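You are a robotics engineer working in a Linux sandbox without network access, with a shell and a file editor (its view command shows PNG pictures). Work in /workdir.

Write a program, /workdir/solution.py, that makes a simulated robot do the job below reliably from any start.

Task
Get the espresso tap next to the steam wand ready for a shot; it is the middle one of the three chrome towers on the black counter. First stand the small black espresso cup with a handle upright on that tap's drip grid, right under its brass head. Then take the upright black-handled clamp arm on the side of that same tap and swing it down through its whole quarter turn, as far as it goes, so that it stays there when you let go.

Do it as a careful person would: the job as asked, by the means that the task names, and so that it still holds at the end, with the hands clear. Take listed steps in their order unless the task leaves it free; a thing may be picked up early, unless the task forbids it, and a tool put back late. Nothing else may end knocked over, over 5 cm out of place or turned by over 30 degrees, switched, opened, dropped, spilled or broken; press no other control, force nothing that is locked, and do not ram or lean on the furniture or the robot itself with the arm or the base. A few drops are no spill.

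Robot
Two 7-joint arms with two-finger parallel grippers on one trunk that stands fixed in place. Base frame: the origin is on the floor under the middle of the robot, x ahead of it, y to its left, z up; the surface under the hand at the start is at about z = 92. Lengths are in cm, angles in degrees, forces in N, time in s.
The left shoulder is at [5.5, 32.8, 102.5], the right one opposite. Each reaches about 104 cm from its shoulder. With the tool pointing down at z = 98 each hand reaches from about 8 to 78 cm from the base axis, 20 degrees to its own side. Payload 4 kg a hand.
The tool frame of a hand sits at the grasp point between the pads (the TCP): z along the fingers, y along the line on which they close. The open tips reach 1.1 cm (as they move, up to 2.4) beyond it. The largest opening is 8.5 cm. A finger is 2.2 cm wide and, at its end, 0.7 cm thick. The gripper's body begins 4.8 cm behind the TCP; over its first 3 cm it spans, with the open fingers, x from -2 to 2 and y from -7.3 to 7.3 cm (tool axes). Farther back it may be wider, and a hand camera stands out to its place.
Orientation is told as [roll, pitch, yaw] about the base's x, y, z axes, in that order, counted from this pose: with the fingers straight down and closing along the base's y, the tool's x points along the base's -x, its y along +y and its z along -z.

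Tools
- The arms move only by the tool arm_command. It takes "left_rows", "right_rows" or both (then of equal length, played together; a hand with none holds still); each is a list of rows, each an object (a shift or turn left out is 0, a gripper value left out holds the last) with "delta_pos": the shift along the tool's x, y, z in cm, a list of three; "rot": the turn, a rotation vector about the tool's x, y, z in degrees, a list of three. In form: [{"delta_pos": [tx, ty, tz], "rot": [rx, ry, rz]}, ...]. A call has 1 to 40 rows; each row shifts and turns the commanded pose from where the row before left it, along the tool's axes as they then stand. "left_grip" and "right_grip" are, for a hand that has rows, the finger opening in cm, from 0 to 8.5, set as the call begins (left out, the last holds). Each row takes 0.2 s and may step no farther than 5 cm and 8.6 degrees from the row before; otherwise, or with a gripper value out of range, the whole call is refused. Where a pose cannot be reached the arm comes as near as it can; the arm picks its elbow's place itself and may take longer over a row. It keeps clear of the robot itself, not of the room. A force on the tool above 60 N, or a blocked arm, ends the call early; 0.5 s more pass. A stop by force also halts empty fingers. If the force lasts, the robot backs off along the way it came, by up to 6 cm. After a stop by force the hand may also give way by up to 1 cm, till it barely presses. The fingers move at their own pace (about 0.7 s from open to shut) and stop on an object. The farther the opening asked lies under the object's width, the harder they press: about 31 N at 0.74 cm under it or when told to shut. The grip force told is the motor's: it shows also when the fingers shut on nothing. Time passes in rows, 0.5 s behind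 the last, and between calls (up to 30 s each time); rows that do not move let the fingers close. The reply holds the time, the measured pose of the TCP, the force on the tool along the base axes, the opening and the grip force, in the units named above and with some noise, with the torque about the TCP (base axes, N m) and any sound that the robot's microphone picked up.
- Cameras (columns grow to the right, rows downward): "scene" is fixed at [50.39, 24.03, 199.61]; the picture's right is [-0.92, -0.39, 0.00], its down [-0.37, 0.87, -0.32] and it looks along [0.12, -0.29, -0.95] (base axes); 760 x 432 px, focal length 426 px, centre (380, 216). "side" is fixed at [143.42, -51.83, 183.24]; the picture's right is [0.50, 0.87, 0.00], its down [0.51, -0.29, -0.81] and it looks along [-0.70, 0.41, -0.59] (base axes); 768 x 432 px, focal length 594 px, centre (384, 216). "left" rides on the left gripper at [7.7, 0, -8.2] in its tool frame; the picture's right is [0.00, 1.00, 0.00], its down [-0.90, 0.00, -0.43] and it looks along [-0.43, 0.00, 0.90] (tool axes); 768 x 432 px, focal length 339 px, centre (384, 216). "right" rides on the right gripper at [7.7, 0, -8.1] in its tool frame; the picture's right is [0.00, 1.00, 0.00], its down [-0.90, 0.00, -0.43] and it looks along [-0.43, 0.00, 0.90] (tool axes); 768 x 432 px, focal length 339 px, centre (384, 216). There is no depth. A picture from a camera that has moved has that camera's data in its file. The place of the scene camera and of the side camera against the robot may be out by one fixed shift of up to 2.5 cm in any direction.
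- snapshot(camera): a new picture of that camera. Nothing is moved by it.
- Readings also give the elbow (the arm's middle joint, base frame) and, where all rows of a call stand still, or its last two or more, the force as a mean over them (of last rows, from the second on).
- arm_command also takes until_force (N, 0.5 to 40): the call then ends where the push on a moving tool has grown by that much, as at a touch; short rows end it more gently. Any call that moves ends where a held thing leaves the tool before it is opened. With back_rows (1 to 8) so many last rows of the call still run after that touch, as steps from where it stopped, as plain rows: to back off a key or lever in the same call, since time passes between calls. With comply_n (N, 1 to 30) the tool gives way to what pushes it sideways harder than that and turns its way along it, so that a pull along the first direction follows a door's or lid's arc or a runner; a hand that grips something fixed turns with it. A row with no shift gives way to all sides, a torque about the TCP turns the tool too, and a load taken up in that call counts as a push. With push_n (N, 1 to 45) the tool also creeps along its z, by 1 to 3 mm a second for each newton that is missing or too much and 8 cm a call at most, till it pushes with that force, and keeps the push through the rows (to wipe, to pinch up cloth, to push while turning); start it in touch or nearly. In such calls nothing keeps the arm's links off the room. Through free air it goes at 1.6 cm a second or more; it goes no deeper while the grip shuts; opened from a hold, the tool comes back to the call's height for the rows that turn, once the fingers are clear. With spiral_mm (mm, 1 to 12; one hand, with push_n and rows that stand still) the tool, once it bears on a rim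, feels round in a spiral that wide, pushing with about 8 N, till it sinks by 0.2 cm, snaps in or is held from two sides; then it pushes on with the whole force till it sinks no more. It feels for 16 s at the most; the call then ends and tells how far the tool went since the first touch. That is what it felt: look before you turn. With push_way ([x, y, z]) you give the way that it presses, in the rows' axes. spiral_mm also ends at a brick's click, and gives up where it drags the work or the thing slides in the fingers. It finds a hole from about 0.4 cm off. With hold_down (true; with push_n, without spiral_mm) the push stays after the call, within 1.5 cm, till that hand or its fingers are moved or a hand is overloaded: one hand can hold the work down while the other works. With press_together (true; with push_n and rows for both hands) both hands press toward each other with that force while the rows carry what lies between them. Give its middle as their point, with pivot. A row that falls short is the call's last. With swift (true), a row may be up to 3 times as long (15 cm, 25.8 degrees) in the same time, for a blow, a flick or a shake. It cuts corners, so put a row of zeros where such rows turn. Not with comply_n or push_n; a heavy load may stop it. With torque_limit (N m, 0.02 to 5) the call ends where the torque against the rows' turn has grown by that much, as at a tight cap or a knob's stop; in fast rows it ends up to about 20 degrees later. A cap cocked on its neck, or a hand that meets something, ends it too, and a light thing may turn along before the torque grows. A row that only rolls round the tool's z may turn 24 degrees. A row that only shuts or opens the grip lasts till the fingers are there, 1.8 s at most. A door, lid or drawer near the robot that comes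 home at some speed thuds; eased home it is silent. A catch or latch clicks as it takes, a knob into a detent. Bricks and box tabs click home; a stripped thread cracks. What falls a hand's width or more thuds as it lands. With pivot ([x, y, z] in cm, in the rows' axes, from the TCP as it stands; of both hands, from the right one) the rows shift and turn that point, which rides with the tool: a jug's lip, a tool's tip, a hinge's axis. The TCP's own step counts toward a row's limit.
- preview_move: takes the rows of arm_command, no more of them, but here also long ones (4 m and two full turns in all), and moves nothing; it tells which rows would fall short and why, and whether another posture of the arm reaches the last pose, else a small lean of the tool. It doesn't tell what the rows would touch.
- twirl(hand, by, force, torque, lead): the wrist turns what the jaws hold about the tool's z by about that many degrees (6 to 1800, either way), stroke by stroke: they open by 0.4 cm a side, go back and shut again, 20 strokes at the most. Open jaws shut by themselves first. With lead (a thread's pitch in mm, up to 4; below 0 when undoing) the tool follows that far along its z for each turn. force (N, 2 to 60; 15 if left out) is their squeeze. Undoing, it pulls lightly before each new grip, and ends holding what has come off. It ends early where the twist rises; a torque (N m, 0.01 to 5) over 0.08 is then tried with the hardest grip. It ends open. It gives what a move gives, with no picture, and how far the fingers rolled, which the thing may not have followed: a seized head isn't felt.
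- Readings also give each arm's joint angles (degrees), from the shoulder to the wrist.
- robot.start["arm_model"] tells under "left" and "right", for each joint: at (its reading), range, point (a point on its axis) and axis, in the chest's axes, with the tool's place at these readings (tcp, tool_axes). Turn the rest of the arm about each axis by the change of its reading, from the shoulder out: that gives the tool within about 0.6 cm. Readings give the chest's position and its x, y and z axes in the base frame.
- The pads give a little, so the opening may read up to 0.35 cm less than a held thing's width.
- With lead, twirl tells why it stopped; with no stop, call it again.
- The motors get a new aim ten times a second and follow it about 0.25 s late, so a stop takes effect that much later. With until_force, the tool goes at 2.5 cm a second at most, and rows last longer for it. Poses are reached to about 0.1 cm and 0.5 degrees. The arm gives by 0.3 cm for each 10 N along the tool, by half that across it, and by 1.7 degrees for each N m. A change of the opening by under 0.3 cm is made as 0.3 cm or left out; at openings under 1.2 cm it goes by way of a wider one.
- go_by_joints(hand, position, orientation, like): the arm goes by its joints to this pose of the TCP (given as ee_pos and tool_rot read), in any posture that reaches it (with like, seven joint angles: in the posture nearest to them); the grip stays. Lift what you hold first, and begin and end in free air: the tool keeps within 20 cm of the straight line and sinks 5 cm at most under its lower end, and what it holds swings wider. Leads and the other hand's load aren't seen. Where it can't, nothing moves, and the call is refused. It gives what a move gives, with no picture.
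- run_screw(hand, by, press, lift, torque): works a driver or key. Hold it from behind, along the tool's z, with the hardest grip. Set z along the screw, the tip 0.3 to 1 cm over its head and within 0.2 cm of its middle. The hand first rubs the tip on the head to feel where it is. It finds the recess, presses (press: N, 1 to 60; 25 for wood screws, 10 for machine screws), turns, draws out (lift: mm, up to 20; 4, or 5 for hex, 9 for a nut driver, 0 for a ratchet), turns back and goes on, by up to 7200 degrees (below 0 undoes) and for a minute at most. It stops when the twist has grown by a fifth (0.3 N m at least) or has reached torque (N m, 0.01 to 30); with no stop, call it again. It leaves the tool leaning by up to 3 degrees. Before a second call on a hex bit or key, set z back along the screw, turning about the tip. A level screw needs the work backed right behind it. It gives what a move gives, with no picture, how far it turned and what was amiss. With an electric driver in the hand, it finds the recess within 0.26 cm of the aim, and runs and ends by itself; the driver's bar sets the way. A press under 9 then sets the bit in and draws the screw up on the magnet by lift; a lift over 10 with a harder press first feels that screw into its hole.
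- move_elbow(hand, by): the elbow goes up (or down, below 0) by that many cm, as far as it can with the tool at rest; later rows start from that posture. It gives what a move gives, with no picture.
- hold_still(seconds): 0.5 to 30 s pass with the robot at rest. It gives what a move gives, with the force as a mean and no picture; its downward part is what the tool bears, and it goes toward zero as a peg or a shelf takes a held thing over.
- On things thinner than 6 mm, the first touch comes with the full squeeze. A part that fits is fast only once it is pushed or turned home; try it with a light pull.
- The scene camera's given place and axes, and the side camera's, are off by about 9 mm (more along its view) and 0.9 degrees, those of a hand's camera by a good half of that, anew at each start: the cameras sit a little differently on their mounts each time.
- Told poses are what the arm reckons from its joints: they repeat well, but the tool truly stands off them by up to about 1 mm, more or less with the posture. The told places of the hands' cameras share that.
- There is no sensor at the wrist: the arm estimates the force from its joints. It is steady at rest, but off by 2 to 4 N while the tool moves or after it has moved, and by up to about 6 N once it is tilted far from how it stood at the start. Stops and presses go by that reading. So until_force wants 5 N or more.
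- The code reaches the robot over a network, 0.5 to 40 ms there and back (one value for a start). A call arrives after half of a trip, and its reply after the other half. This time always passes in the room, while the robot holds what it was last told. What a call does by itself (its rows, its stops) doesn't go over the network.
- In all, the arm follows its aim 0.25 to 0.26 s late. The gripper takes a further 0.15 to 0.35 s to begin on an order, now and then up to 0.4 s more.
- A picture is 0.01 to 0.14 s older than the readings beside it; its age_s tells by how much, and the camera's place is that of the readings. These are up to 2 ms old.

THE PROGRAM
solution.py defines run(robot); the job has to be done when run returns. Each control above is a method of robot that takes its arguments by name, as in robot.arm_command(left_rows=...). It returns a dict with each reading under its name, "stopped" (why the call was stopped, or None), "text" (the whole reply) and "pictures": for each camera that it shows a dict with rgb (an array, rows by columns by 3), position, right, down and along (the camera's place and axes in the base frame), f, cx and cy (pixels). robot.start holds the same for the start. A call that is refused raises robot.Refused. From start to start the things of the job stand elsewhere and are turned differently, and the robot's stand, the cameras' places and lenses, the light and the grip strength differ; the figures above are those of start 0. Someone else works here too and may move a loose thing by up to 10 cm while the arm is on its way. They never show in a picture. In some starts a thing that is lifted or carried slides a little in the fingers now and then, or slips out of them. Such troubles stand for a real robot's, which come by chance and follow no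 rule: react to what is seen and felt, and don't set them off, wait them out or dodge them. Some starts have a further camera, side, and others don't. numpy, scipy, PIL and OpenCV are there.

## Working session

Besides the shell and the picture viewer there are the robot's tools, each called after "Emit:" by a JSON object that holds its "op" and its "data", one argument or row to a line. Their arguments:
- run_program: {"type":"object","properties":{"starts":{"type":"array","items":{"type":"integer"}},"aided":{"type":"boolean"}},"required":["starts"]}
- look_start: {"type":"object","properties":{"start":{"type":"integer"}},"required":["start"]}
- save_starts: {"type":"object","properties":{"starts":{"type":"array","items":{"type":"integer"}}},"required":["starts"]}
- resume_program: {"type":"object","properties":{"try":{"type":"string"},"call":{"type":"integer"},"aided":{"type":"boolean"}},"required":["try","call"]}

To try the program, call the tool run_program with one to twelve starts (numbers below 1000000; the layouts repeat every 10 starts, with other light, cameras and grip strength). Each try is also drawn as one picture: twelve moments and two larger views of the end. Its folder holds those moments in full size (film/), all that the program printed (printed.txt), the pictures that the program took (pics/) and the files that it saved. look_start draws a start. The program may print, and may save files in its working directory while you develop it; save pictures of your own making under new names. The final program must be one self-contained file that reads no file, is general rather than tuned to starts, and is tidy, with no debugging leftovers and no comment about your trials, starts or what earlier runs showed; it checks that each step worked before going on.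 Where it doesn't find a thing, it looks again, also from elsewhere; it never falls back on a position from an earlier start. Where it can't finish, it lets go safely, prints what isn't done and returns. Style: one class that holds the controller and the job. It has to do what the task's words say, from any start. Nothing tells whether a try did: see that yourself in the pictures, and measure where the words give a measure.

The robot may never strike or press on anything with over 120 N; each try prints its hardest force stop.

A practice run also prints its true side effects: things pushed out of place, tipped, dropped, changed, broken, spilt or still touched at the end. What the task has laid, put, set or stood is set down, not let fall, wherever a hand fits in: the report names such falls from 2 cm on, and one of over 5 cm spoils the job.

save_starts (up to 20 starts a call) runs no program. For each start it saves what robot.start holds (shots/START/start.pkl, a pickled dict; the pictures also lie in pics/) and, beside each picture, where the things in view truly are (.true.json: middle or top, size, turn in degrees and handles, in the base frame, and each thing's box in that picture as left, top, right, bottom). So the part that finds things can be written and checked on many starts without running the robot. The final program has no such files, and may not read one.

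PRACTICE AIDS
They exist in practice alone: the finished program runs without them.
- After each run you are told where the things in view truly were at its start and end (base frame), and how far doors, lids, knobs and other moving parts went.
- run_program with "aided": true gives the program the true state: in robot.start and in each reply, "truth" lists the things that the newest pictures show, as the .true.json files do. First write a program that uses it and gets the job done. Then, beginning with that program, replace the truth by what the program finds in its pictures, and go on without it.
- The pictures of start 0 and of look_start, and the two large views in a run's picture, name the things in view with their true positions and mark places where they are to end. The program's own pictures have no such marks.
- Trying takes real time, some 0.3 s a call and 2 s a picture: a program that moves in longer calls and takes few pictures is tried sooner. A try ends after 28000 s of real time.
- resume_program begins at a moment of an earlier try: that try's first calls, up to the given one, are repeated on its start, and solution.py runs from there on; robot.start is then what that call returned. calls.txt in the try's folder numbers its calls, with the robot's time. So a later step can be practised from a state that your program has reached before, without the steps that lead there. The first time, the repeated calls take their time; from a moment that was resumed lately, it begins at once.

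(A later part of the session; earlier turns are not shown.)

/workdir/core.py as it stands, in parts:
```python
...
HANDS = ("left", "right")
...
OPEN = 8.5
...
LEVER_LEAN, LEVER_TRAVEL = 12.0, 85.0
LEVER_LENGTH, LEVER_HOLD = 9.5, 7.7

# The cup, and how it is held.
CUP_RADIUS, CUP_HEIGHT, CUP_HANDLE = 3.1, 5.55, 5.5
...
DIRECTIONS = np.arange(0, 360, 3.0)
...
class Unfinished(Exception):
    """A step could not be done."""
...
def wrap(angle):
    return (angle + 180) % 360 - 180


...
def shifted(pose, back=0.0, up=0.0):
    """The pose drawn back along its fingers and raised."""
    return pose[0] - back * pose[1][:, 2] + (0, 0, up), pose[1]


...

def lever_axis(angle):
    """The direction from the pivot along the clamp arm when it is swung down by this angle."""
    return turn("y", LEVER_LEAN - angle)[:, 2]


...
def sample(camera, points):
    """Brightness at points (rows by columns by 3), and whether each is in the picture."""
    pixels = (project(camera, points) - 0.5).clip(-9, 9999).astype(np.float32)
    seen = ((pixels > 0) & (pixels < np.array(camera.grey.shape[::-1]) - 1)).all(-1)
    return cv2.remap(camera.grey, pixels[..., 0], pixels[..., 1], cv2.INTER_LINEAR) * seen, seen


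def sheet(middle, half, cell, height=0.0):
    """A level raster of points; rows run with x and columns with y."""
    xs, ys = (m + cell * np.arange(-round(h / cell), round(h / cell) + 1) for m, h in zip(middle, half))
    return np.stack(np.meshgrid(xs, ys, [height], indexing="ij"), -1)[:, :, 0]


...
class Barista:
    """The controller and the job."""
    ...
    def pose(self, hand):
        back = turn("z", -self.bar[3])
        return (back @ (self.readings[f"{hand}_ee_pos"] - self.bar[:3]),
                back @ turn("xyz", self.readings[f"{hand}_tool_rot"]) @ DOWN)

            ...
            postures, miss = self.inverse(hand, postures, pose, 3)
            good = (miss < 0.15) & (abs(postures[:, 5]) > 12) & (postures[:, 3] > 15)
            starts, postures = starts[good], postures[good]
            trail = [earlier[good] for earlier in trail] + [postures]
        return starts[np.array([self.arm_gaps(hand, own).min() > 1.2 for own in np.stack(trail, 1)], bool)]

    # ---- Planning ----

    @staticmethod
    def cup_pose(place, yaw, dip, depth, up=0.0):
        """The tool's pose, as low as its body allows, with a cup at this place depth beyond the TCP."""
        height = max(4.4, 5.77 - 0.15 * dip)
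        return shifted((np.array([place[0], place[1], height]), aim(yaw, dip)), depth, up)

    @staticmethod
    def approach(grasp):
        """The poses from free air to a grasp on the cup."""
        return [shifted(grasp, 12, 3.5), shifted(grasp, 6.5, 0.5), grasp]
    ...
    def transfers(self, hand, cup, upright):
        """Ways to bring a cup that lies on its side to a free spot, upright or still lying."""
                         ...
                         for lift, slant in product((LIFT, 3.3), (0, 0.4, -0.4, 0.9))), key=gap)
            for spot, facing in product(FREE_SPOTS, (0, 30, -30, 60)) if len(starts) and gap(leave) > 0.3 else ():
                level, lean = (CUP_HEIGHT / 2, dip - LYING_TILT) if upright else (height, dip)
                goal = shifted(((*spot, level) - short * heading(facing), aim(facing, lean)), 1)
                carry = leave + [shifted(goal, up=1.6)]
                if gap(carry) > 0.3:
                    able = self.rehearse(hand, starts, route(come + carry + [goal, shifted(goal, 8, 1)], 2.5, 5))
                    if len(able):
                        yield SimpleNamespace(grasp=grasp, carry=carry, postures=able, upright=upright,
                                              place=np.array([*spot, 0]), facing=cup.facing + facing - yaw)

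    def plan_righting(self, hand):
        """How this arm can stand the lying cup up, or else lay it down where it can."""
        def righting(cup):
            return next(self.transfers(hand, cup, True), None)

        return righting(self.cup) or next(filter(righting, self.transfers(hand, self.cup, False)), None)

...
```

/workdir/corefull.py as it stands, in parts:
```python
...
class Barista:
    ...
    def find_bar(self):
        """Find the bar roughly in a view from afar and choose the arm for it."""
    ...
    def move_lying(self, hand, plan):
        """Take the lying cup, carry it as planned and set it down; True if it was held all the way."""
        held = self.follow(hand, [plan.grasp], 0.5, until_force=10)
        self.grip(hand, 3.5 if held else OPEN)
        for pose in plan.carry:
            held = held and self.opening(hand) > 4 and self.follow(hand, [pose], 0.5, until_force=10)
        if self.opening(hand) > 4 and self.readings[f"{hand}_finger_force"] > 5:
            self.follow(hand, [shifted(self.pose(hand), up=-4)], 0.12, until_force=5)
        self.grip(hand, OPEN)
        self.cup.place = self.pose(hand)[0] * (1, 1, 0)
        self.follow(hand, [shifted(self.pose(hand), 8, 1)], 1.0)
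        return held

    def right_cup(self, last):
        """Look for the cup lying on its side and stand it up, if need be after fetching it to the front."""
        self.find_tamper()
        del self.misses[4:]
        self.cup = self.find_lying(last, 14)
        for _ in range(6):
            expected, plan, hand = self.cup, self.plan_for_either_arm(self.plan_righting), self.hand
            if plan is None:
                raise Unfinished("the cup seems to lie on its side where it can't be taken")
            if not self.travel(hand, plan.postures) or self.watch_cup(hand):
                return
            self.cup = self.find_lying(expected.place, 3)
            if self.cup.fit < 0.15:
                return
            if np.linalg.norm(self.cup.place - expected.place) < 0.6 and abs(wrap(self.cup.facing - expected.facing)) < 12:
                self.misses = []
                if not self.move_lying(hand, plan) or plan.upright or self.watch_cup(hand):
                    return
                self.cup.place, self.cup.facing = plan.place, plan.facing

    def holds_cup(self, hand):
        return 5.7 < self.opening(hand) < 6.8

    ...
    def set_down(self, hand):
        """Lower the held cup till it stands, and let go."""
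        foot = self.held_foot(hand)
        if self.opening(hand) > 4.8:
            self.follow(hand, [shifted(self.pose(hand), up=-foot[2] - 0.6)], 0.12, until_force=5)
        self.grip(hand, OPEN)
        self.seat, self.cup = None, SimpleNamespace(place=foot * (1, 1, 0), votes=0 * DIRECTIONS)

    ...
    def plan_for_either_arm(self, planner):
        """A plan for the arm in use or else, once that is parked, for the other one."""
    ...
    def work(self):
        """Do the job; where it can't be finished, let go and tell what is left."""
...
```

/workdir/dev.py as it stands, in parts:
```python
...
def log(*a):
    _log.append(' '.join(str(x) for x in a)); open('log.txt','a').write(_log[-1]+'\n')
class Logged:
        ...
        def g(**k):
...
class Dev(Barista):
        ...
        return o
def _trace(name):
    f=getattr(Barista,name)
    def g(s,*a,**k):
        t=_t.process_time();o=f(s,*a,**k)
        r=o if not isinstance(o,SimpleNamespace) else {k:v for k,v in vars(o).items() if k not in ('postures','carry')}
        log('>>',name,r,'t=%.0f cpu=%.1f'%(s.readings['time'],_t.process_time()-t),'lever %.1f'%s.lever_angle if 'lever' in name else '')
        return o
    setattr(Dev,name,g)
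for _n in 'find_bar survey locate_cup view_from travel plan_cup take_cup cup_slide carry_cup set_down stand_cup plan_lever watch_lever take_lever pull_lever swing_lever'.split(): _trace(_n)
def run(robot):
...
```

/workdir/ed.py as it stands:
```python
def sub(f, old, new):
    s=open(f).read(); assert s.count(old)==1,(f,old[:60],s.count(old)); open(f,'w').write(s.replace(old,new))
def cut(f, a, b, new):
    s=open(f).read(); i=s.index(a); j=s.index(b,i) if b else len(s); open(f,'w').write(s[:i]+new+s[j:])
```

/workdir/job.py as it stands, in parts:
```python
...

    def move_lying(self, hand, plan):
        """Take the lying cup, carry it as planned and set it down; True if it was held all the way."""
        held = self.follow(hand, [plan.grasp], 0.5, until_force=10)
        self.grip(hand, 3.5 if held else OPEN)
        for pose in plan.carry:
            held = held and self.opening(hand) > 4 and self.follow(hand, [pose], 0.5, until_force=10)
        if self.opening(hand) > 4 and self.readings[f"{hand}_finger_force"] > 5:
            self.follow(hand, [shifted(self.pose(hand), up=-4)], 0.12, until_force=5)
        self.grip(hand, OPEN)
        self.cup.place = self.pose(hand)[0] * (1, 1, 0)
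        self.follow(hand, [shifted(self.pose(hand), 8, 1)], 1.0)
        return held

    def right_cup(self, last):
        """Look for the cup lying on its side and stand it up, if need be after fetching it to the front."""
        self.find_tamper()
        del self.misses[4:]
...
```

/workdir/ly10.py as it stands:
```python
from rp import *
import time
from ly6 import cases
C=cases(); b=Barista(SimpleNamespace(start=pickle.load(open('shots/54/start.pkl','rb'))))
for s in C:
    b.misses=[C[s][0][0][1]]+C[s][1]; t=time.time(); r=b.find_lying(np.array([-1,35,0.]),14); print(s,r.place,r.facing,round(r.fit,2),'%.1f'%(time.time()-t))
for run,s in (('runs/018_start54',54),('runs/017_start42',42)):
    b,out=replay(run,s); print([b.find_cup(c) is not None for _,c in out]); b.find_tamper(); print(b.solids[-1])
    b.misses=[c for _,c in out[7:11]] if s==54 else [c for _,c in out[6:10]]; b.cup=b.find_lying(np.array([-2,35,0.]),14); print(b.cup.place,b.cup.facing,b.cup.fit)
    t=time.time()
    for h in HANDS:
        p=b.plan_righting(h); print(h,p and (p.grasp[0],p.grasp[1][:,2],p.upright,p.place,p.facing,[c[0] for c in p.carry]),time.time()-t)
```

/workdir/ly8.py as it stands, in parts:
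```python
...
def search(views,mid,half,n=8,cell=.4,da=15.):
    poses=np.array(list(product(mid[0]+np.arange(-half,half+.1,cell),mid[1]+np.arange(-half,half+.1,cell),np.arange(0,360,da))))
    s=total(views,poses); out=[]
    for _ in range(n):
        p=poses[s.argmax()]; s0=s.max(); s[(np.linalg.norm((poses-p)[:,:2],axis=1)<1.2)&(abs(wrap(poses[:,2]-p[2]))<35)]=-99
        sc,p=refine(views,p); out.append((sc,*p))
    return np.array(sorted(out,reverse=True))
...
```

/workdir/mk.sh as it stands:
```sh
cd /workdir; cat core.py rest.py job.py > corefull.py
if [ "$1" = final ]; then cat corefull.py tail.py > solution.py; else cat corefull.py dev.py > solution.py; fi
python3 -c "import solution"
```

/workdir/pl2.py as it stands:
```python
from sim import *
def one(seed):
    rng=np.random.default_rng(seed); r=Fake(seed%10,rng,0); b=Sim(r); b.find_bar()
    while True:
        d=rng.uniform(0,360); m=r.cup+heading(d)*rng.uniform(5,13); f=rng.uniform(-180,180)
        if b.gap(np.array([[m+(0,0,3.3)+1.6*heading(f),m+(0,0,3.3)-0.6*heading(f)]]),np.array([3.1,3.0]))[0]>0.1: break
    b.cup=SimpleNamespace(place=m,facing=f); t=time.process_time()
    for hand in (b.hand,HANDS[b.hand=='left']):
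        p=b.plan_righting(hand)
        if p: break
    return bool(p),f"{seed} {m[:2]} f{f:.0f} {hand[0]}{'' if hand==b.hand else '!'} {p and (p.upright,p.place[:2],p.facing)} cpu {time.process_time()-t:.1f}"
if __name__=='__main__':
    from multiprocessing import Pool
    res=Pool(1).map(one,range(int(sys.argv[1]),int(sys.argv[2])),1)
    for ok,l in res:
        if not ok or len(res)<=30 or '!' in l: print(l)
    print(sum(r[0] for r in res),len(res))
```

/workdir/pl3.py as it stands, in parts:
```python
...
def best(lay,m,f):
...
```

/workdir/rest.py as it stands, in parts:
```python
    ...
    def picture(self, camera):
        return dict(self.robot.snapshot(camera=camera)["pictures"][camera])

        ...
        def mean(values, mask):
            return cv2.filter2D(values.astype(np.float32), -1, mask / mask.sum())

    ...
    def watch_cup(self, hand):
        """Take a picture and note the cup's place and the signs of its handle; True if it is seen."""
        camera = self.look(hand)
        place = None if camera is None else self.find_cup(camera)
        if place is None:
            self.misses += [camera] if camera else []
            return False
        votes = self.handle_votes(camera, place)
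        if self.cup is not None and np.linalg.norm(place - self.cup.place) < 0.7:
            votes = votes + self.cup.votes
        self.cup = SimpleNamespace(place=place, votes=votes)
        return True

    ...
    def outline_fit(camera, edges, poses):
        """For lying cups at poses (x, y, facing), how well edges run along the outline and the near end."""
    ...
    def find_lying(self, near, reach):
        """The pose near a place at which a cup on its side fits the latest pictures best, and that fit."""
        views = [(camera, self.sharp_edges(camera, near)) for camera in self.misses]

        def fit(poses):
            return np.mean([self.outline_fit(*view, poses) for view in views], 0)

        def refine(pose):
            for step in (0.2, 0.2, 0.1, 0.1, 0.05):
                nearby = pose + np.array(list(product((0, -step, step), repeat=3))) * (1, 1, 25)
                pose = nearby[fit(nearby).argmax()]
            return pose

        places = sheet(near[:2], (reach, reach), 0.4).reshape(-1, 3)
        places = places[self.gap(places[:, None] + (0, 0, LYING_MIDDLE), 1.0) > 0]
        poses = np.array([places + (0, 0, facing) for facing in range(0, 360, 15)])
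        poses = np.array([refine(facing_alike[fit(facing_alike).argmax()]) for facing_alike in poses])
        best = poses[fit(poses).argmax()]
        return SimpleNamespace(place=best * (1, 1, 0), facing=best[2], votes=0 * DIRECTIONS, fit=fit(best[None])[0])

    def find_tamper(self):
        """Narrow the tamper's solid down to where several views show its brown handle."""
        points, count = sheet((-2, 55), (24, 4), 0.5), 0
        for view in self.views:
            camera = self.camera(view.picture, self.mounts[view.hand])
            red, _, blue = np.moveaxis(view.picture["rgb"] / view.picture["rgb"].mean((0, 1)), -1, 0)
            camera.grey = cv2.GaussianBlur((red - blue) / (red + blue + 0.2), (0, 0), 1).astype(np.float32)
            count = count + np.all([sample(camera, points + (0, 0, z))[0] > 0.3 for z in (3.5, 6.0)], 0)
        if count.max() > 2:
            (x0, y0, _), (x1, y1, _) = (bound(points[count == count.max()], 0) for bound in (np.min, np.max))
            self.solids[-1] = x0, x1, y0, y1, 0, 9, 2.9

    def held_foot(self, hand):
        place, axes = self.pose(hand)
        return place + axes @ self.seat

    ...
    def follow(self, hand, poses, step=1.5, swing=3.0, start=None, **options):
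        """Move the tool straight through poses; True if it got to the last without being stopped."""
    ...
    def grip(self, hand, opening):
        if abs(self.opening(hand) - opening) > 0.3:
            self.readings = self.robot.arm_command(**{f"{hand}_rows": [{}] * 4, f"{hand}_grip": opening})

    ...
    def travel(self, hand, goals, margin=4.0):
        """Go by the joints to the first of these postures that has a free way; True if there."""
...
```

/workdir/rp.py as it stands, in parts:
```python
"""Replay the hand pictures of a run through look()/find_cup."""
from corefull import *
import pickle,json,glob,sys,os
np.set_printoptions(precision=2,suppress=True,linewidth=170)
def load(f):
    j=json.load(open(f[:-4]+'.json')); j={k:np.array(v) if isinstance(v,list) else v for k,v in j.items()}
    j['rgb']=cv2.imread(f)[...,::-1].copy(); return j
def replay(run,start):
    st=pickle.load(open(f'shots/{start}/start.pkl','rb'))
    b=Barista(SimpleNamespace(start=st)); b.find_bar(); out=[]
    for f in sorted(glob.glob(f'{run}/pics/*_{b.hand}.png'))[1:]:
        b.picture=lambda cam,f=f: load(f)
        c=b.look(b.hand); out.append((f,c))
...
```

```bash
cd /workdir; export OMP_NUM_THREADS=1 OPENBLAS_NUM_THREADS=1; cat > tp2.py <<'E'
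from rp import *
TX=[-8.6,-13.3,-19.2,7.9,1.7,-11.1,16.5,-20.9,-17.6,-2]
D=pickle.load(open('v/tamper.pkl','rb'))
for run,(s,out) in list(D.items()):
    points,count=sheet((-2,55),(24,4),0.5),0
    for f,camera in out:
        rgb=load(f)['rgb']; rgb=cv2.GaussianBlur(rgb/rgb.mean((0,1)),(0,0),1)
        tint=(rgb[...,:2]-rgb[...,1:])/(rgb[...,:2]+rgb[...,1:]+0.2)
        camera.grey=(abs(tint-(0.24,0.27)).max(2)<0.065).astype(np.float32)
        count=count+np.min([sample(camera,points+(0,0,z))[0] for z in (2.5,4,5.5,7)],0)
    m=count>count.max()-0.5; P=points[m]
    e=np.array([TX[s%10],57.7 if s%10==9 else 54])
    print(run[5:],'%.1f'%count.max(),P.min(0)[:2]-e,P.max(0)[:2]-e, 'other %.1f'%count[np.linalg.norm(points[...,:2]-e,axis=-1)>7].max())
E
python3 tp2.py
```

```text
015_start36 2.0 [-2. -1.] [ 0.  -0.5] other 0.0
015_start37 1.0 [-1.1 -3. ] [0.9 1. ] other 0.0
015_start38 2.0 [-1.4 -3. ] [-0.4  0. ] other 0.0
015_start39 4.0 [-1.5 -3.7] [ 0.5 -0.2] other 0.1
015_start40 5.0 [-0.9 -2.5] [0.6 0. ] other 0.0
015_start41 3.0 [-0.2 -2. ] [ 0.3 -2. ] other 0.0
015_start42 1.0 [-1.3 -3. ] [ 0.7 -0.5] other 0.0
015_start43 4.0 [-2.4 -3. ] [ 0.6 -0.5] other 0.0
015_start44 4.9 [-1.2 -1.5] [-0.7 -1. ] other 0.0
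015_start45 3.0 [-0.9 -2.5] [ 0.6 -1. ] other 0.0
016_start0 3.0 [-0.9 -2. ] [ 0.1 -1. ] other 0.0
016_start1 3.0 [-0.7 -2.5] [-0.2 -1. ] other 0.0
016_start3 2.0 [-2.4 -3. ] [ 0.6 -0.5] other 0.0
016_start5 3.0 [-0.9 -2.5] [ 0.1 -1.5] other 0.1
017_start40 5.0 [-0.9 -2.5] [ 0.6 -0.5] other 0.0
017_start41 3.0 [-0.2 -2. ] [ 0.3 -1.5] other 0.0
017_start42 1.0 [-1.3 -3. ] [0.7 0. ] other 0.0
018_start46 2.0 [-3. -2.] [-0.5 -0.5] other 0.0
018_start47 1.0 [-1.1 -3. ] [0.9 1.5] other 0.0
018_start48 2.0 [-0.9 -3. ] [ 0.6 -0.5] other 0.0
018_start49 4.0 [-2.  -3.7] [ 0.5 -0.2] other 0.3
018_start50 5.0 [-0.9 -3. ] [ 0.1 -1. ] other 0.1
018_start51 2.0 [-1.2 -3. ] [ 0.8 -0.5] other 0.0
018_start52 1.0 [-1.3 -3. ] [0.7 1. ] other 0.0
018_start53 5.0 [-2.4 -3. ] [ 0.6 -0.5] other 0.1
018_start54 5.0 [-1.7 -2. ] [-0.7 -1. ] other 0.0
018_start55 3.0 [-0.4 -2. ] [-0.4 -0.5] other 0.0
020_start0 5.0 [-1.4 -2.5] [ 0.1 -0.5] other 0.0
020_start1 5.0 [-1.2 -3. ] [-0.2 -0.5] other 0.0
020_start2 2.0 [-1.3 -3. ] [0.7 1. ] other 0.0
020_start3 2.0 [-2.4 -3. ] [ 0.1 -1. ] other 0.0
020_start4 5.0 [-1.7 -3. ] [-0.2 -1. ] other 0.0
020_start5 5.0 [-0.9 -2.5] [ 0.1 -1. ] other 0.0
020_start6 3.0 [-2.5 -1.5] [-0.5 -0.5] other 0.0
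020_start7 1.0 [-1.1 -3. ] [0.9 0.5] other 0.0
020_start8 5.0 [-0.9 -3. ] [ 0.6 -0.5] other 0.0
020_start9 3.0 [-2.  -3.2] [ 0.5 -0.2] other 0.1
```

```bash
cd /workdir; export OMP_NUM_THREADS=1 OPENBLAS_NUM_THREADS=1; python3 - <<'E'
from ed import *
cut('rest.py','    def find_tamper(self):','    def held_foot(self, hand):','''    def find_tamper(self):
        """Where its brown handle is seen, narrow the solids of the tamper and the portafilter before it."""
        points, count = sheet((-2, 55), (24, 4), 0.5), 0
        for view in self.views:
            camera, rgb = self.camera(view.picture, self.mounts[view.hand]), view.picture["rgb"]
            rgb = cv2.GaussianBlur(rgb / rgb.mean((0, 1)), (0, 0), 1)
            tint = (rgb[..., :2] - rgb[..., 1:]) / (rgb[..., :2] + rgb[..., 1:] + 0.2)
            camera.grey = (abs(tint - TAMPER_TINT).max(2) < 0.065).astype(np.float32)
            count = count + np.min([sample(camera, points + (0, 0, z))[0] for z in (2.5, 4, 5.5, 7)], 0)
        if count.max() > 0.9:
            xs = points[count > count.max() - 0.5, 0]
            self.solids[-2, 1], self.solids[-1, :2] = xs.max() - 7, (xs.min() - 3.5, xs.max() + 4.5)

''')
sub('core.py','LEVER_LENGTH, LEVER_HOLD = 9.5, 7.7\n','LEVER_LENGTH, LEVER_HOLD = 9.5, 7.7\nTAMPER_TINT = (0.24, 0.27)  # red over green, and green over blue\n')
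E
sh mk.sh; python3 ly10.py | tail -10; python3 sim.py v 30 0.0 1 | cut -c1-200; 
```

```text
[True, True, False, True, True, False, False, False, False, False, False]
[-3.   5.5 51.  58.   0.   9.   0. ]
[ 4.65 39.4   0.  ] 252.5 0.3071999524110908
left (array([ 2.66, 40.03,  3.77]), array([ 0.84, -0.27, -0.47]), False, array([-22,  22,   0]), np.float64(270.0), [array([ 2.66, 40.03,  4.87]), array([-16.99,  32.17,   4.87]), array([-24.08,  22.  ,   5.37])]) 0.5094988346099854
right (array([ 1.7 , 39.06,  3.61]), array([ 0.96,  0.11, -0.26]), False, array([-17,  19,   0]), np.float64(246.0), [array([ 1.7 , 39.06,  4.71]), array([-17.95,  31.2 ,   4.71]), array([-19.97,  19.  ,   5.21])]) 1.0415470600128174
[True, True, False, True, True, False, False, False, False, False, False, False, False, False, False, False, False, False]
[-23. -15.  51.  58.   0.   9.   0.]
[-1.65 46.65  0.  ] 106.25 0.31403281365215735
left (array([-2.44, 46.42,  3.87]), array([ 0.79,  0.23, -0.57]), False, array([-28,   8,   0]), np.float64(90.0), [array([-2.44, 46.42,  7.17]), array([-15.79,  41.08,   7.17]), array([-28.82,   8.  ,   5.47])]) 0.7249505519866943
right (array([-2.44, 46.42,  3.87]), array([ 0.79,  0.23, -0.57]), False, array([-17,  19,   0]), np.float64(120.0), [array([-2.44, 46.42,  7.17]), array([-15.79,  41.08,   7.17]), array([-17.71,  18.59,   5.47])]) 0.8409411907196045
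   travel True cpu 0.1 [ 0.5 38.1  0. ] [-27.1  11.3  14. ]
   view_from True cpu 0.1 [ 0.5 38.1  0. ] [-27.1  11.3  14. ]
   watch_cup True cpu 0.0 [ 0.5 38.1  0. ] [-27.1  11.3  14. ]
   travel False cpu 0.0 [ 0.5 38.1  0. ] [-27.1  11.3  14. ]
   travel False cpu 0.0 [ 0.5 38.1  0. ] [-27.1  11.3  14. ]
   travel False cpu 0.0 [ 0.5 38.1  0. ] [-27.1  11.3  14. ]
   travel False cpu 0.0 [ 0.5 38.1  0. ] [-27.1  11.3  14. ]
   travel False cpu 0.0 [ 0.5 38.1  0. ] [-27.1  11.3  14. ]
   travel False cpu 0.0 [ 0.5 38.1  0. ] [-27.1  11.3  14. ]
   travel False cpu 0.0 [ 0.5 38.1  0. ] [-27.1  11.3  14. ]
   travel False cpu 0.0 [ 0.5 38.1  0. ] [-27.1  11.3  14. ]
   travel False cpu 0.0 [ 0.5 38.1  0. ] [-27.1  11.3  14. ]
   travel False cpu 0.0 [ 0.5 38.1  0. ] [-27.1  11.3  14. ]
   travel False cpu 0.0 [ 0.5 38.1  0. ] [-27.1  11.3  14. ]
   travel False cpu 0.0 [ 0.5 38.1  0. ] [-27.1  11.3  14. ]
   travel True cpu 0.0 [ 0.5 38.1  0. ] [-27.8  21.2  10. ]
   view_from True cpu 0.1 [ 0.5 38.1  0. ] [-27.8  21.2  10. ]
   watch_cup True cpu 0.0 [ 0.5 38.1  0. ] [-27.8  21.2  10. ]
   travel True cpu 0.2 [ 0.5 38.1  0. ] [-20.1  -6.   10. ]
   view_from True cpu 0.2 [ 0.5 38.1  0. ] [-20.1  -6.   10. ]
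   watch_cup True cpu 0.0 [ 0.5 38.1  0. ] [-20.1  -6.   10. ]
   travel True cpu 0.2 [ 0.5 38.1  0. ] [-13.1  31.9  10. ]
   view_from True cpu 0.2 [ 0.5 38.1  0. ] [-13.1  31.9  10. ]
   watch_cup True cpu 0.0 [ 0.5 38.1  0. ] [-13.1  31.9  10. ]
   locate_cup None cpu 0.2 [ 0.5 38.1  0. ] [-13.1  31.9  10. ]
   plan_cup {'yaw': 40, 'hold': (9, 0.2)} cpu 0.3 [ 0.5 38.1  0. ] [-13.1  31.9  10. ]
   travel True cpu 0.0 [ 0.5 38.1  0. ] [-8.7 30.4  9.8]
   watch_cup True cpu 0.0 [ 1.1 44.7  0. ] [-8.7 30.4  9.8]
   take_cup False cpu 0.0 [ 1.1 44.7  0. ] [-8.7 30.4  9.8]
   back_off None cpu 0.0 [ 1.1 44.7  0. ] [-17.8  22.8  15.2]
   watch_cup True cpu 0.0 [ 1.1 44.7  0. ] [-17.8  22.8  15.2]
   plan_cup {'yaw': 40, 'hold': (9, 0.6)} cpu 0.3 [ 1.1 44.7  0. ] [-17.8  22.8  15.2]
   travel True cpu 0.0 [ 1.1 44.7  0. ] [-8.4 36.7  9.9]
   watch_cup True cpu 0.0 [ 1.1 44.7  0. ] [-8.4 36.7  9.9]
   watch_cup True cpu 0.0 [ 1.1 44.7  0. ] [-4.3 40.1  6. ]
   watch_cup True cpu 0.0 [ 1.1 44.7  0. ] [ 0.6 44.3  4.5]
   take_cup True cpu 0.0 [ 1.1 44.7  0.7] [ 0.6 44.3  5.2]
   carry_cup None cpu 0.0 [-0.8 43.7  1.1] [-1.3 43.2  5.6]
   back_off None cpu 0.1 [-0.8 43.7 -0. ] [-10.4  35.6   9.3]
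   watch_cup True cpu 0.0 [-0.8 43.7 -0. ] [-10.4  35.6   9.3]
   plan_cup {'yaw': 35, 'hold': (9, 0.2)} cpu 1.1 [-0.8 43.7 -0. ] [-10.4  35.6   9.3]
   travel True cpu 0.0 [-0.8 43.7 -0. ] [-10.7  36.7   9.8]
   watch_cup True cpu 0.0 [-0.8 43.7 -0. ] [-10.7  36.7   9.8]
   watch_cup True cpu 0.0 [-0.8 43.7 -0. ] [-6.2 39.9  6. ]
   watch_cup True cpu 0.0 [-0.8 43.7 -0. ] [-0.9 43.5  4.5]
   take_cup True cpu 0.1 [-0.8 43.6  0.7] [-0.9 43.5  5.1]
   carry_cup None cpu 0.1 [-14.1  37.6   1.1] [-14.2  37.5   5.6]
   back_off None cpu 0.1 [-14.1  37.6  -0. ] [-23.9  30.7   9.2]
   watch_cup True cpu 0.0 [-14.1  37.6  -0. ] [-23.9  30.7   9.2]
   plan_cup {'yaw': 45, 'hold': (9, 0.6)} cpu 0.3 [-14.1  37.6  -0. ] [-23.9  30.7   9.2]
   travel True cpu 0.0 [-14.1  37.6  -0. ] [-22.9  28.8   9.9]
   watch_cup True cpu 0.0 [-14.1  37.6  -0. ] [-22.9  28.8   9.9]
   watch_cup True cpu 0.0 [-14.1  37.6  -0. ] [-19.   32.8   6. ]
   watch_cup True cpu 0.0 [-14.1  37.6  -0. ] [-14.5  37.1   4.5]
   take_cup True cpu 0.0 [-14.   37.6   0.7] [-14.5  37.1   5.2]
   carry_cup None cpu 0.2 [0.1 0.1 1.1] [-0.4 -0.4  5.6]
   back_off None cpu 0.1 [ 0.1  0.1 -0. ] [-8.8 -8.8  9.3]
   watch_cup True cpu 0.0 [ 0.1  0.1 -0. ] [-8.8 -8.8  9.3]
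   plan_lever {'hold': (35, 40, 0.55)} cpu 0.2 [ 0.1  0.1 -0. ] [-8.8 -8.8  9.3]
   travel True cpu 0.3 [ 0.1  0.1 -0. ] [ -3.5 -10.5  38. ]
   travel True cpu 0.0 [-3.3  1.8  0. ] [-17.2  -7.9  18. ]
   view_from True cpu 0.0 [-3.3  1.8  0. ] [-17.2  -7.9  18. ]
   watch_cup False cpu 0.0 [-3.3  1.8  0. ] [-17.2  -7.9  18. ]
   travel True cpu 0.1 [-3.3  1.8  0. ] [-15.    0.1  10. ]
   view_from True cpu 0.1 [-3.3  1.8  0. ] [-15.    0.1  10. ]
   watch_cup False cpu 0.0 [-3.3  1.8  0. ] [-15.    0.1  10. ]
   travel True cpu 0.4 [-3.3  1.8  0. ] [-10.9 -15.4  10. ]
   view_from True cpu 0.4 [-3.3  1.8  0. ] [-10.9 -15.4  10. ]
   watch_cup True cpu 0.0 [-3.3  1.8  0. ] [-10.9 -15.4  10. ]
   locate_cup None cpu 0.5 [-3.3  1.8  0. ] [-10.9 -15.4  10. ]
   plan_cup {'yaw': 45, 'hold': (9, 0.6)} cpu 0.3 [-3.3  1.8  0. ] [-10.9 -15.4  10. ]
   travel True cpu 0.0 [-3.3  1.8  0. ] [-12.1  -7.1   9.9]
   watch_cup True cpu 0.0 [-3.3  1.8  0. ] [-12.1  -7.1   9.9]
   watch_cup True cpu 0.0 [-3.3  1.8  0. ] [-8.3 -3.2  6. ]
   watch_cup True cpu 0.0 [-3.3  1.8  0. ] [-3.6  1.4  4.5]
   take_cup True cpu 0.1 [-3.2  1.7  0.7] [-3.6  1.4  5.2]
   carry_cup None cpu 0.0 [-0.1 -0.1  1.1] [-0.4 -0.4  5.6]
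   back_off None cpu 0.1 [-0.1 -0.1 -0. ] [-8.8 -8.8  9.3]
   watch_cup True cpu 0.0 [-0.1 -0.1 -0. ] [-8.8 -8.8  9.3]
Done: the cup stands under the head and the clamp arm is down.
30 r to [ 1.1 44.7] h-107 end [-0.1 -0.1] slides 0 calls 113 hops 40 gap -0.25 [] cpu 5 
```

```bash
cd /workdir; export OMP_NUM_THREADS=1 OPENBLAS_NUM_THREADS=1; python3 - <<'E'
from ed import *
cut('job.py','    def right_cup(self, last):','    def holds_cup(self, hand):','''    def right_cup(self, near):
        """Look for the cup lying on its side and stand it up, if need be after fetching it to the front."""
        self.find_tamper()
        del self.misses[4:]
        lying = self.find_lying(near, 14)
        for _ in range(6):
            if lying is None:
                return
            self.cup = planned = lying
            plan, hand = self.plan_for_either_arm(lambda arm: self.plan_righting(arm, planned)), self.hand
            if plan is None:
                raise Unfinished("the cup seems to lie on its side where it can't be taken")
            if not self.travel(hand, plan.postures) or self.watch_cup(hand):
                return
            lying = self.find_lying(planned.place, 3)
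            if lying and np.hypot(np.linalg.norm(lying.place - planned.place),
                                  wrap(lying.facing - planned.facing) / 20) < 0.7:
                self.misses = []
                if not self.move_lying(hand, plan) or plan.upright or self.watch_cup(hand):
                    return
                lying = plan.result

''')
sub('core.py','''                        yield SimpleNamespace(grasp=grasp, carry=carry, postures=able, upright=upright,
                                              place=np.array([*spot, 0]), facing=cup.facing + facing - yaw)''',
'''                        yield SimpleNamespace(grasp=grasp, carry=carry, postures=able, upright=upright,
                                              result=noted_cup(spot, cup.facing + facing - yaw))''')
cut('core.py','    def plan_righting(self, hand):','    @staticmethod\n    def lever_pose','''    def plan_righting(self, hand, cup):
        """How this arm can stand a lying cup up, or else lay it down where it can."""
        def righting(lying):
            return next(self.transfers(hand, lying, True), None)

        return righting(cup) or next((way for way in self.transfers(hand, cup, False) if righting(way.result)), None)

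''')
sub('core.py','''def lever_axis(angle):''','''def noted_cup(place, facing=None, votes=0 * DIRECTIONS):
    """Where the cup is, where its mouth faces if it lies, and what speaks for each direction of its handle."""
    return SimpleNamespace(place=np.array([place[0], place[1], 0.0]), facing=facing, votes=votes)


def lever_axis(angle):''')
sub('rest.py','self.cup = SimpleNamespace(place=place, votes=votes)','self.cup = noted_cup(place, votes=votes)')
sub('rest.py','''        return SimpleNamespace(place=best * (1, 1, 0), facing=best[2], votes=0 * DIRECTIONS, fit=fit(best[None])[0])''',
'''        return noted_cup(best, best[2]) if fit(best[None])[0] > 0.2 else None''')
sub('rest.py','''"""The pose near a place at which a cup on its side fits the latest pictures best, and that fit."""''','''"""The cup on its side near a place, as it fits the latest pictures best, or None."""''')
sub('job.py','self.seat, self.cup = None, SimpleNamespace(place=foot * (1, 1, 0), votes=0 * DIRECTIONS)','self.seat, self.cup = None, noted_cup(foot)')
sub('job.py','        self.cup.place = self.pose(hand)[0] * (1, 1, 0)\n','        self.cup = noted_cup(self.pose(hand)[0])\n')
sub('dev.py',"pull_lever swing_lever'","pull_lever swing_lever find_lying plan_righting move_lying right_cup'")
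sub('dev.py',"if k not in ('postures','carry')}","if k not in ('postures','carry','votes','grasp','result')}")
sub('dev.py',"def _trace(name):","""    def outline_fit(s,camera,edges,poses):
        o=Barista.outline_fit(camera,edges,poses)
        if len(poses)==1: log('FIT',o)
        return o
def _trace(name):""")
sub('pl2.py','p=b.plan_righting(hand)','p=b.plan_righting(hand,b.cup)')
sub('pl2.py','(p.upright,p.place[:2],p.facing)','(p.upright,p.result.place[:2],p.result.facing)')
E
cat > res.py <<'E'

def run(robot):
    L=Logged(robot); now=robot.start
    L.start=pickle.loads(bytes.fromhex(START))
    b=Dev(L); b.bar=np.array(BAR); b.hand=HANDS[int(b.bar[1]<14)]; b.readings=now; b.find_bar=lambda:None
    if LAST: b.cup=noted_cup(LAST)
    b.work()
E
cat > mkres.py <<'E'
import sys,pickle
from corefull import *
s=int(sys.argv[1]); st=pickle.load(open(f'shots/{s}/start.pkl','rb')); b=Barista(SimpleNamespace(start=st)); b.find_bar()
st={k:v for k,v in st.items() if k not in('pictures','truth')}
open('solution.py','w').write(open('corefull.py').read()+open('dev.py').read()+f"\nSTART='{pickle.dumps(st).hex()}'\nBAR={b.bar.tolist()}\nLAST={sys.argv[2] if len(sys.argv)>2 else None}\n"+open('res.py').read())
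E
sh mk.sh; sed -n '28,48p' runs/018_start54/calls.txt | cut -c1-150; sed -n '30,46p' runs/017_start42/calls.txt | cut -c1-150; ls shots | tr '\n' ' '
```

```text
28 55.8 s go_by_joints
29 56.8 s hold_still
30 56.9 s snapshot
31 60.4 s arm_command
32 60.5 s snapshot
33 64.0 s arm_command
34 64.0 s snapshot
35 65.6 s go_by_joints
36 66.6 s hold_still
37 66.6 s snapshot
38 68.8 s go_by_joints
39 70.8 s go_by_joints
40 71.8 s hold_still
41 71.9 s snapshot
42 74.6 s go_by_joints
43 77.1 s go_by_joints
44 79.4 s go_by_joints
45 81.8 s go_by_joints
46 82.8 s hold_still
47 82.8 s snapshot
48 85.7 s go_by_joints
30 57.4 s arm_command
31 57.4 s snapshot
32 61.0 s arm_command
33 62.4 s go_by_joints
34 63.4 s hold_still
35 63.4 s snapshot
36 65.7 s go_by_joints
37 67.8 s go_by_joints
38 68.8 s hold_still
39 68.8 s snapshot
40 71.6 s go_by_joints
41 74.0 s go_by_joints
42 76.3 s go_by_joints
43 78.7 s go_by_joints
44 79.7 s hold_still
45 79.7 s snapshot
46 82.4 s go_by_joints
0 1 10 11 12 13 14 15 16 17 18 19 2 3 4 42 5 54 6 7 8 9 
```

```bash
cd /workdir; python3 mkres.py 54 "(-4,33)"; python3 -c "import solution"
```

```text
(no output)
```

Emit:
{"op": "resume_program", "data": {
  "try": "018_start54",
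  "call": 37,
  "aided": true
}}

```text
start 54: the program ran to its end; ended at 485 s after 234 calls; force stops 0; side effects: none; picture: runs/021_start54/film.png
truly, at the start (base frame, cm): espresso cup middle [63.9, 11.8, 95.1], turned 173.0 degrees; right espresso tap drip tray top [68.0, -23.5, 92.3], turned -90.0 degrees; right espresso tap clamp lever middle [69.6, -29.7, 119.4], turned to 0.0 degrees (shut 0.0, open 85.0); espresso grinder double dose key middle [40.6, 43.5, 111.5], slid to -0.0 (shut 0.0, open 0.4); espresso grinder single dose key middle [40.6, 50.5, 111.5], slid to -0.0 (shut 0.0, open 0.4); espresso grinder hopper gate middle [49.1, 47.0, 124.0], slid to 0.0 (shut 0.0, open 3.0); portafilter middle [51.5, 30.0, 93.6], turned -90.0 degrees; right espresso tap paddle middle [64.1, -23.5, 122.1], turned to 0.0 degrees (shut 0.0, open 50.0); portafilter middle [61.8, -23.5, 106.1], turned -90.0 degrees; right espresso tap shower head middle [68.0, -23.5, 113.4], slid to 0.0 (shut 0.0, open 2.7); steam wand middle [68.0, -43.0, 120.5], slid to 0.0 (shut 0.0, open 9.8); left espresso tap volume dial middle [62.2, 20.5, 93.9], turned to 60.0 degrees (shut 0.0, open 120.0); hand tamper middle [69.7, 30.5, 96.5], turned 90.0 degrees; left espresso tap paddle middle [64.1, 8.5, 122.1], turned to 0.0 degrees (shut 0.0, open 50.0); steam tower stop at dial middle [62.2, -55.0, 93.9], turned to 60.0 degrees (shut 0.0, open 120.0); right espresso tap volume dial middle [62.2, -11.5, 93.9], turned to 60.0 degrees (shut 0.0, open 120.0)
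truly, at the end (base frame, cm): espresso cup middle [68.2, -24.6, 95.1], turned -72.0 degrees; right espresso tap drip tray top [68.0, -23.5, 92.3], turned -90.0 degrees; right espresso tap clamp lever middle [66.1, -29.7, 117.4], turned to 85.0 degrees (shut 0.0, open 85.0); espresso grinder double dose key middle [40.6, 43.5, 111.5], slid to -0.0 (shut 0.0, open 0.4); espresso grinder single dose key middle [40.6, 50.5, 111.5], slid to -0.0 (shut 0.0, open 0.4); portafilter middle [61.8, -23.5, 106.1], turned -90.0 degrees; right espresso tap shower head middle [68.0, -23.5, 110.7], slid to 2.72 (shut 0.0, open 2.7); espresso grinder hopper gate middle [49.1, 47.0, 124.0], slid to 0.0 (shut 0.0, open 3.0); steam tower stop at dial middle [62.2, -55.0, 93.9], turned to 60.0 degrees (shut 0.0, open 120.0); right espresso tap paddle middle [64.1, -23.5, 122.1], turned to 0.0 degrees (shut 0.0, open 50.0); steam wand middle [68.0, -43.0, 120.5], slid to 0.0 (shut 0.0, open 9.8); right espresso tap volume dial middle [62.2, -11.5, 93.9], turned to 60.0 degrees (shut 0.0, open 120.0); portafilter middle [51.5, 30.0, 93.6], turned -90.0 degrees; left espresso tap volume dial middle [62.2, 20.5, 93.9], turned to 60.0 degrees (shut 0.0, open 120.0); milk jug middle [56.5, -67.8, 97.0], turned -140.0 degrees; steam tower valve middle [81.6, -45.0, 121.0], turned to 0.0 degrees (shut 0.0, open 45.0)
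truly, parts that move: right espresso tap clamp lever turns from 0 (shut) to 85 (open) degrees: 0 at the start, 0 to 85 on the way, 85 at the end; espresso grinder double dose key slides from 0 (shut) to 4 (open) mm: -0 at the start, -0 to -0 on the way, -0 at the end; espresso grinder single dose key slides from 0 (shut) to 4 (open) mm: -0 at the start, -0 to -0 on the way, -0 at the end; espresso grinder hopper gate slides from 0 (shut) to 30 (open) mm: 0 at the start, 0 to 0 on the way, 0 at the end; right espresso tap paddle turns from 0 (shut) to 50 (open) degrees: 0 at the start, 0 to 0 on the way, 0 at the end; right espresso tap shower head slides from 0 (shut) to 27 (open) mm: 0 at the start, 0 to 27.2 on the way, 27.2 at the end; steam wand slides from 0 (shut) to 98 (open) mm: 0 at the start, 0 to 0 on the way, 0 at the end; left espresso tap volume dial turns from 0 (shut) to 120 (open) degrees: 60 at the start, 60 to 60 on the way, 60 at the end
Done: the cup stands under the head and the clamp arm is down.
```

```bash
cd /workdir; grep -v "view_from\|travel\|^look\|go_by\|hold_\|cup_slide" runs/021_start54/log.txt | sed 's/ q\[.*\]//' | cut -c1-170 | sed -n '14,75p'
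```

```text
CUP False (array([-4., 33.]), 0.0, 0.0) [([71.6, 16.3, 95.0], 161.0, 83)]
FIT [0.3]
FIT [0.35]
FIT [0.27]
FIT [0.29]
>> find_lying {'place': array([ 4.65, 39.45,  0.  ]), 'facing': np.float64(253.75)} t=173 cpu=2.6 
>> plan_righting {'upright': False} t=173 cpu=0.6 
CUP False (array([ 4.65, 39.45]), 0.0, 0.0) [([71.6, 16.3, 95.0], 161.0, 83)]
FIT [0.28]
FIT [0.32]
FIT [0.23]
FIT [0.27]
FIT [0.32]
>> find_lying {'place': array([ 4.6, 39.4,  0. ]), 'facing': np.float64(252.5)} t=202 cpu=0.4 
  206.8 arm_c r 17 [69.68, 15.42, 95.84] F[0.8, -0.4, -1.0] o8.5 g0.1   
  209.1 arm_c r 4 [69.63, 15.47, 95.86] F[1.3, 0.2, -1.2] o4.1 g20.2   
  210.3 arm_c r 3 [69.84, 15.48, 97.03] F[2.2, -1.2, -2.8] o4.1 g20.4   
  218.8 arm_c r 40 [51.55, 8.27, 96.82] F[1.0, -0.3, 0.0] o4.1 g19.9   
  219.9 arm_c r 3 [50.13, 7.73, 96.9] F[3.5, -0.7, -1.9] o4.1 g20.0   
  225.5 arm_c r 25 [48.1, -4.58, 97.43] F[1.2, 0.7, -2.8] o4.1 g20.1   
  229.9 arm_c r 34 [48.13, -4.57, 95.6] F[2.7, 0.1, -0.2] o4.1 g20.2  STOP stopped in row 19 (right hand): the force on the tool changed by as much as was asked; the comm
  232.0 arm_c r 4 [48.13, -4.58, 95.55] F[1.2, 0.0, 1.2] o8.5 g0.0   
  234.4 arm_c r 9 [40.35, -4.57, 98.71] F[0.7, -1.5, -1.4] o8.5 g0.1   
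>> move_lying True t=234 cpu=0.1 
CUP False (array([-19.93,  18.95]), 0.0, 0.0) [([50.4, -4.7, 94.7], 155.0, 83)]
>> plan_righting {'upright': True} t=234 cpu=0.0 
CUP False (array([-17.,  19.]), 0.0, 0.0) [([50.4, -4.7, 94.7], 155.0, 83)]
FIT [0.16]
FIT [0.23]
>> find_lying None t=244 cpu=0.2 
>> right_cup None t=244 cpu=5.9 
CUP False (array([-17.,  19.]), 0.0, 0.0) [([50.4, -4.7, 94.7], 155.0, 83)]
CUP False (array([-17.,  19.]), 0.0, 0.0) [([50.4, -4.7, 94.7], 155.0, 83)]
CUP False (array([-17.,  19.]), 0.0, 0.0) [([50.4, -4.7, 94.7], 155.0, 83)]
CUP False (array([-17.,  19.]), 0.0, 0.0) [([50.4, -4.7, 94.7], 155.0, 83)]
CUP False (array([-17.,  19.]), 0.0, 0.0) [([50.4, -4.7, 94.7], 155.0, 83)]
CUP False (array([-17.,  19.]), 0.0, 0.0) [([50.4, -4.7, 94.7], 155.0, 83)]
CUP False (array([-17.,  19.]), 0.0, 0.0) [([50.4, -4.7, 94.7], 155.0, 83)]
CUP False (array([-17.,  19.]), 0.0, 0.0) [([50.4, -4.7, 94.7], 155.0, 83)]
CUP False (array([-17.,  19.]), 0.0, 0.0) [([50.4, -4.7, 94.7], 155.0, 83)]
CUP False (array([-17.,  19.]), 0.0, 0.0) [([50.4, -4.7, 94.7], 155.0, 83)]
FIT [0.15]
FIT [0.2]
FIT [0.34]
FIT [0.24]
>> find_lying {'place': array([-16.4,  18.2,   0. ]), 'facing': np.float64(245.0)} t=323 cpu=2.5 
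>> plan_righting {'upright': True} t=323 cpu=0.0 
CUP False (array([-16.4,  18.2]), 0.0, 0.0) [([50.4, -4.7, 94.7], 155.0, 83)]
FIT [0.16]
FIT [0.22]
FIT [0.33]
FIT [0.21]
FIT [0.19]
>> find_lying {'place': array([-16.45,  18.2 ,   0.  ]), 'facing': np.float64(245.0)} t=354 cpu=0.3 
  359.0 arm_c r 18 [51.55, -5.64, 96.66] F[-1.2, -0.3, 0.3] o8.5 g0.0   
  360.9 arm_c r 4 [51.49, -5.6, 96.72] F[-1.1, 0.2, 1.0] o5.97 g35.4   
  362.3 arm_c r 3 [51.56, -5.52, 97.71] F[-0.2, -2.2, -2.9] o5.97 g34.7   
  363.0 arm_c r 1 [51.55, -5.69, 97.66] F[0.0, 0.1, -0.9] o5.97 g34.6   
  371.6 arm_c r 40 [50.37, -4.66, 97.31] F[0.5, -2.0, -1.7] o5.97 g34.6   
  373.1 arm_c r 5 [50.2, -4.52, 97.19] F[1.9, 0.2, -1.2] o5.97 g34.5   
  377.3 arm_c r 34 [50.13, -4.48, 95.49] F[0.5, -1.6, 0.9] o5.97 g34.8  STOP stopped in row 18 (right hand): the force on the tool changed by as much as was asked; the co
  379.3 arm_c r 4 [50.12, -4.48, 95.5] F[0.0, -1.4, 0.4] o8.5 g0.1   
```

View /workdir/runs/021_start54/film.png

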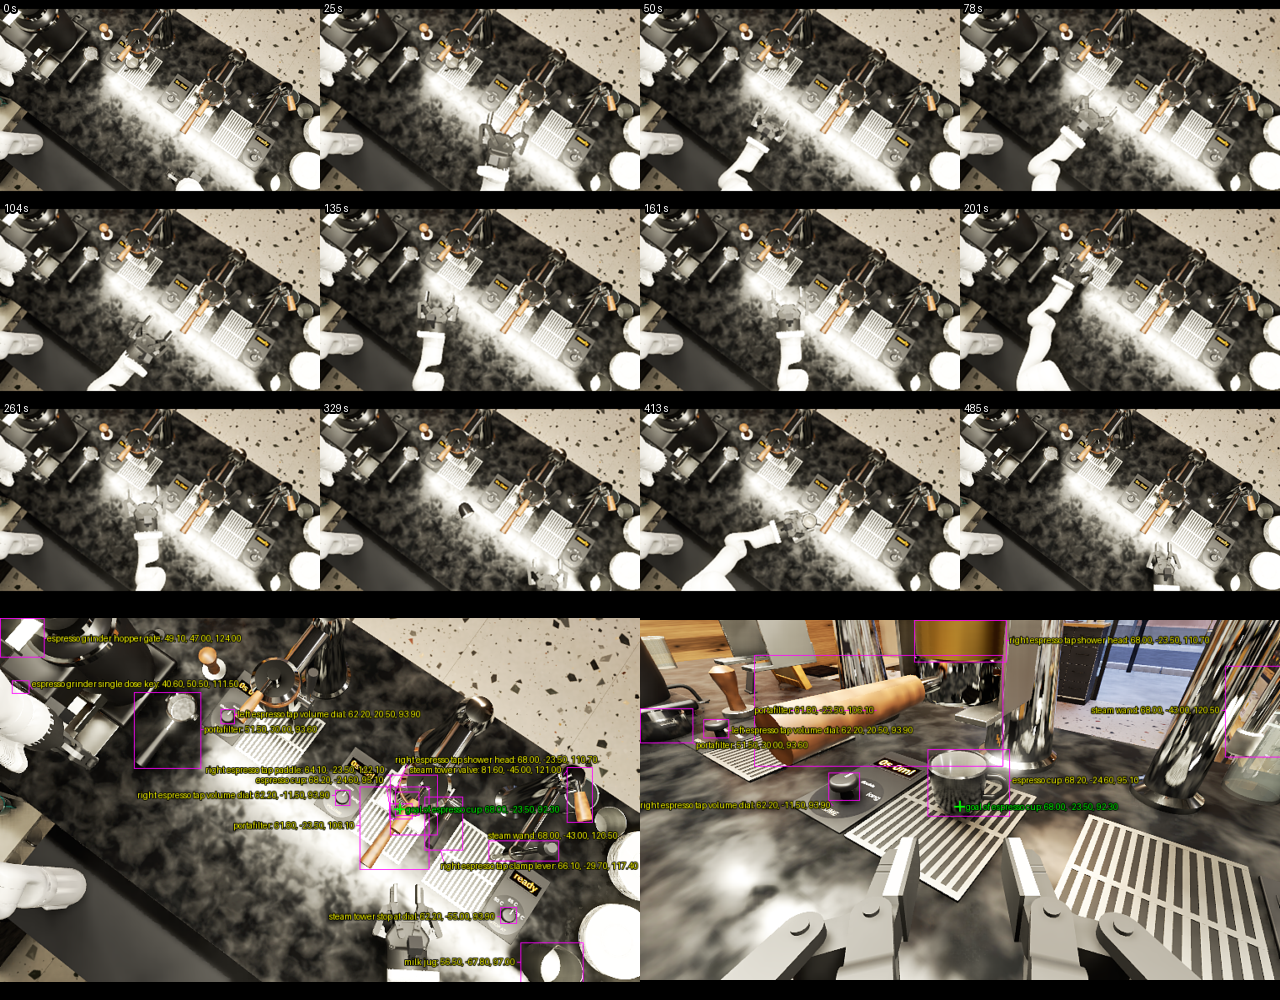

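```bash
cd /workdir; export OMP_NUM_THREADS=1 OPENBLAS_NUM_THREADS=1; python3 - <<'E'
from ed import *
cut('job.py','    def move_lying(self, hand, plan):','    def right_cup(self, near):','''    def move_lying(self, hand, plan):
        """Take the lying cup, carry it as planned and set it down; True if it was held all the way."""
        def holding():
            return self.readings[f"{hand}_finger_force"] > 8

        if self.follow(hand, [plan.grasp], 0.5, until_force=10):
            self.grip(hand, 2.5)
        carried = all(holding() and self.follow(hand, [pose], 0.5, until_force=10) for pose in plan.carry)
        if holding():
            self.follow(hand, [shifted(self.pose(hand), up=-4)], 0.12, until_force=5)
        self.grip(hand, OPEN)
        self.cup = noted_cup(self.pose(hand)[0])
        self.follow(hand, [shifted(self.pose(hand), 8, 1)], 1.0)
        return carried

''')
sub('rest.py','fit(best[None])[0] > 0.2 else','fit(best[None])[0] > 0.13 else')
E
sh mk.sh; python3 mkres.py 42 "(-1,35)"; python3 -c "import solution"
cat > lg2.py <<'E'
import sys,re
for f in sys.argv[1:]:
    print('==',f); last=None; on=False; out=[]
    for l in open(f+'/log.txt'):
        l=l.strip()
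        if l.startswith('FIT'): out.append(l[5:-1]); on=True
        elif l.startswith('KNOCK'): out.append(l[:30]+'\n')
        elif l.startswith('CUP'):
            t=re.search(r'\[\(.*\)\]$',l); t=t and t.group(0)
            if on and t and t!=last: out.append('truth'+t[2:-2])
            if on and l.startswith('CUP True'): out.append('UPRIGHT\n'); on=False
            if on: last=t or last
        elif on and l.startswith('>>') and l.split()[1] not in ('view_from','travel'): out.append(re.sub(r"array|np.float64|[{}'()]|  +| cpu=\S+",'',l[3:]).strip()+';')
        elif on and 'arm_c' in l and (' 4 [' in l and ' o8.5' not in l or 'STOP' in l): out.append(re.search(r' o[\d.]+ g[\d.]+',l).group(0).strip()+('STOP@'+re.search(r'([\d.]+)\] F',l).group(1) if 'STOP' in l else ''))
    print(' '.join(out))
E
```

```text
(no output)
```

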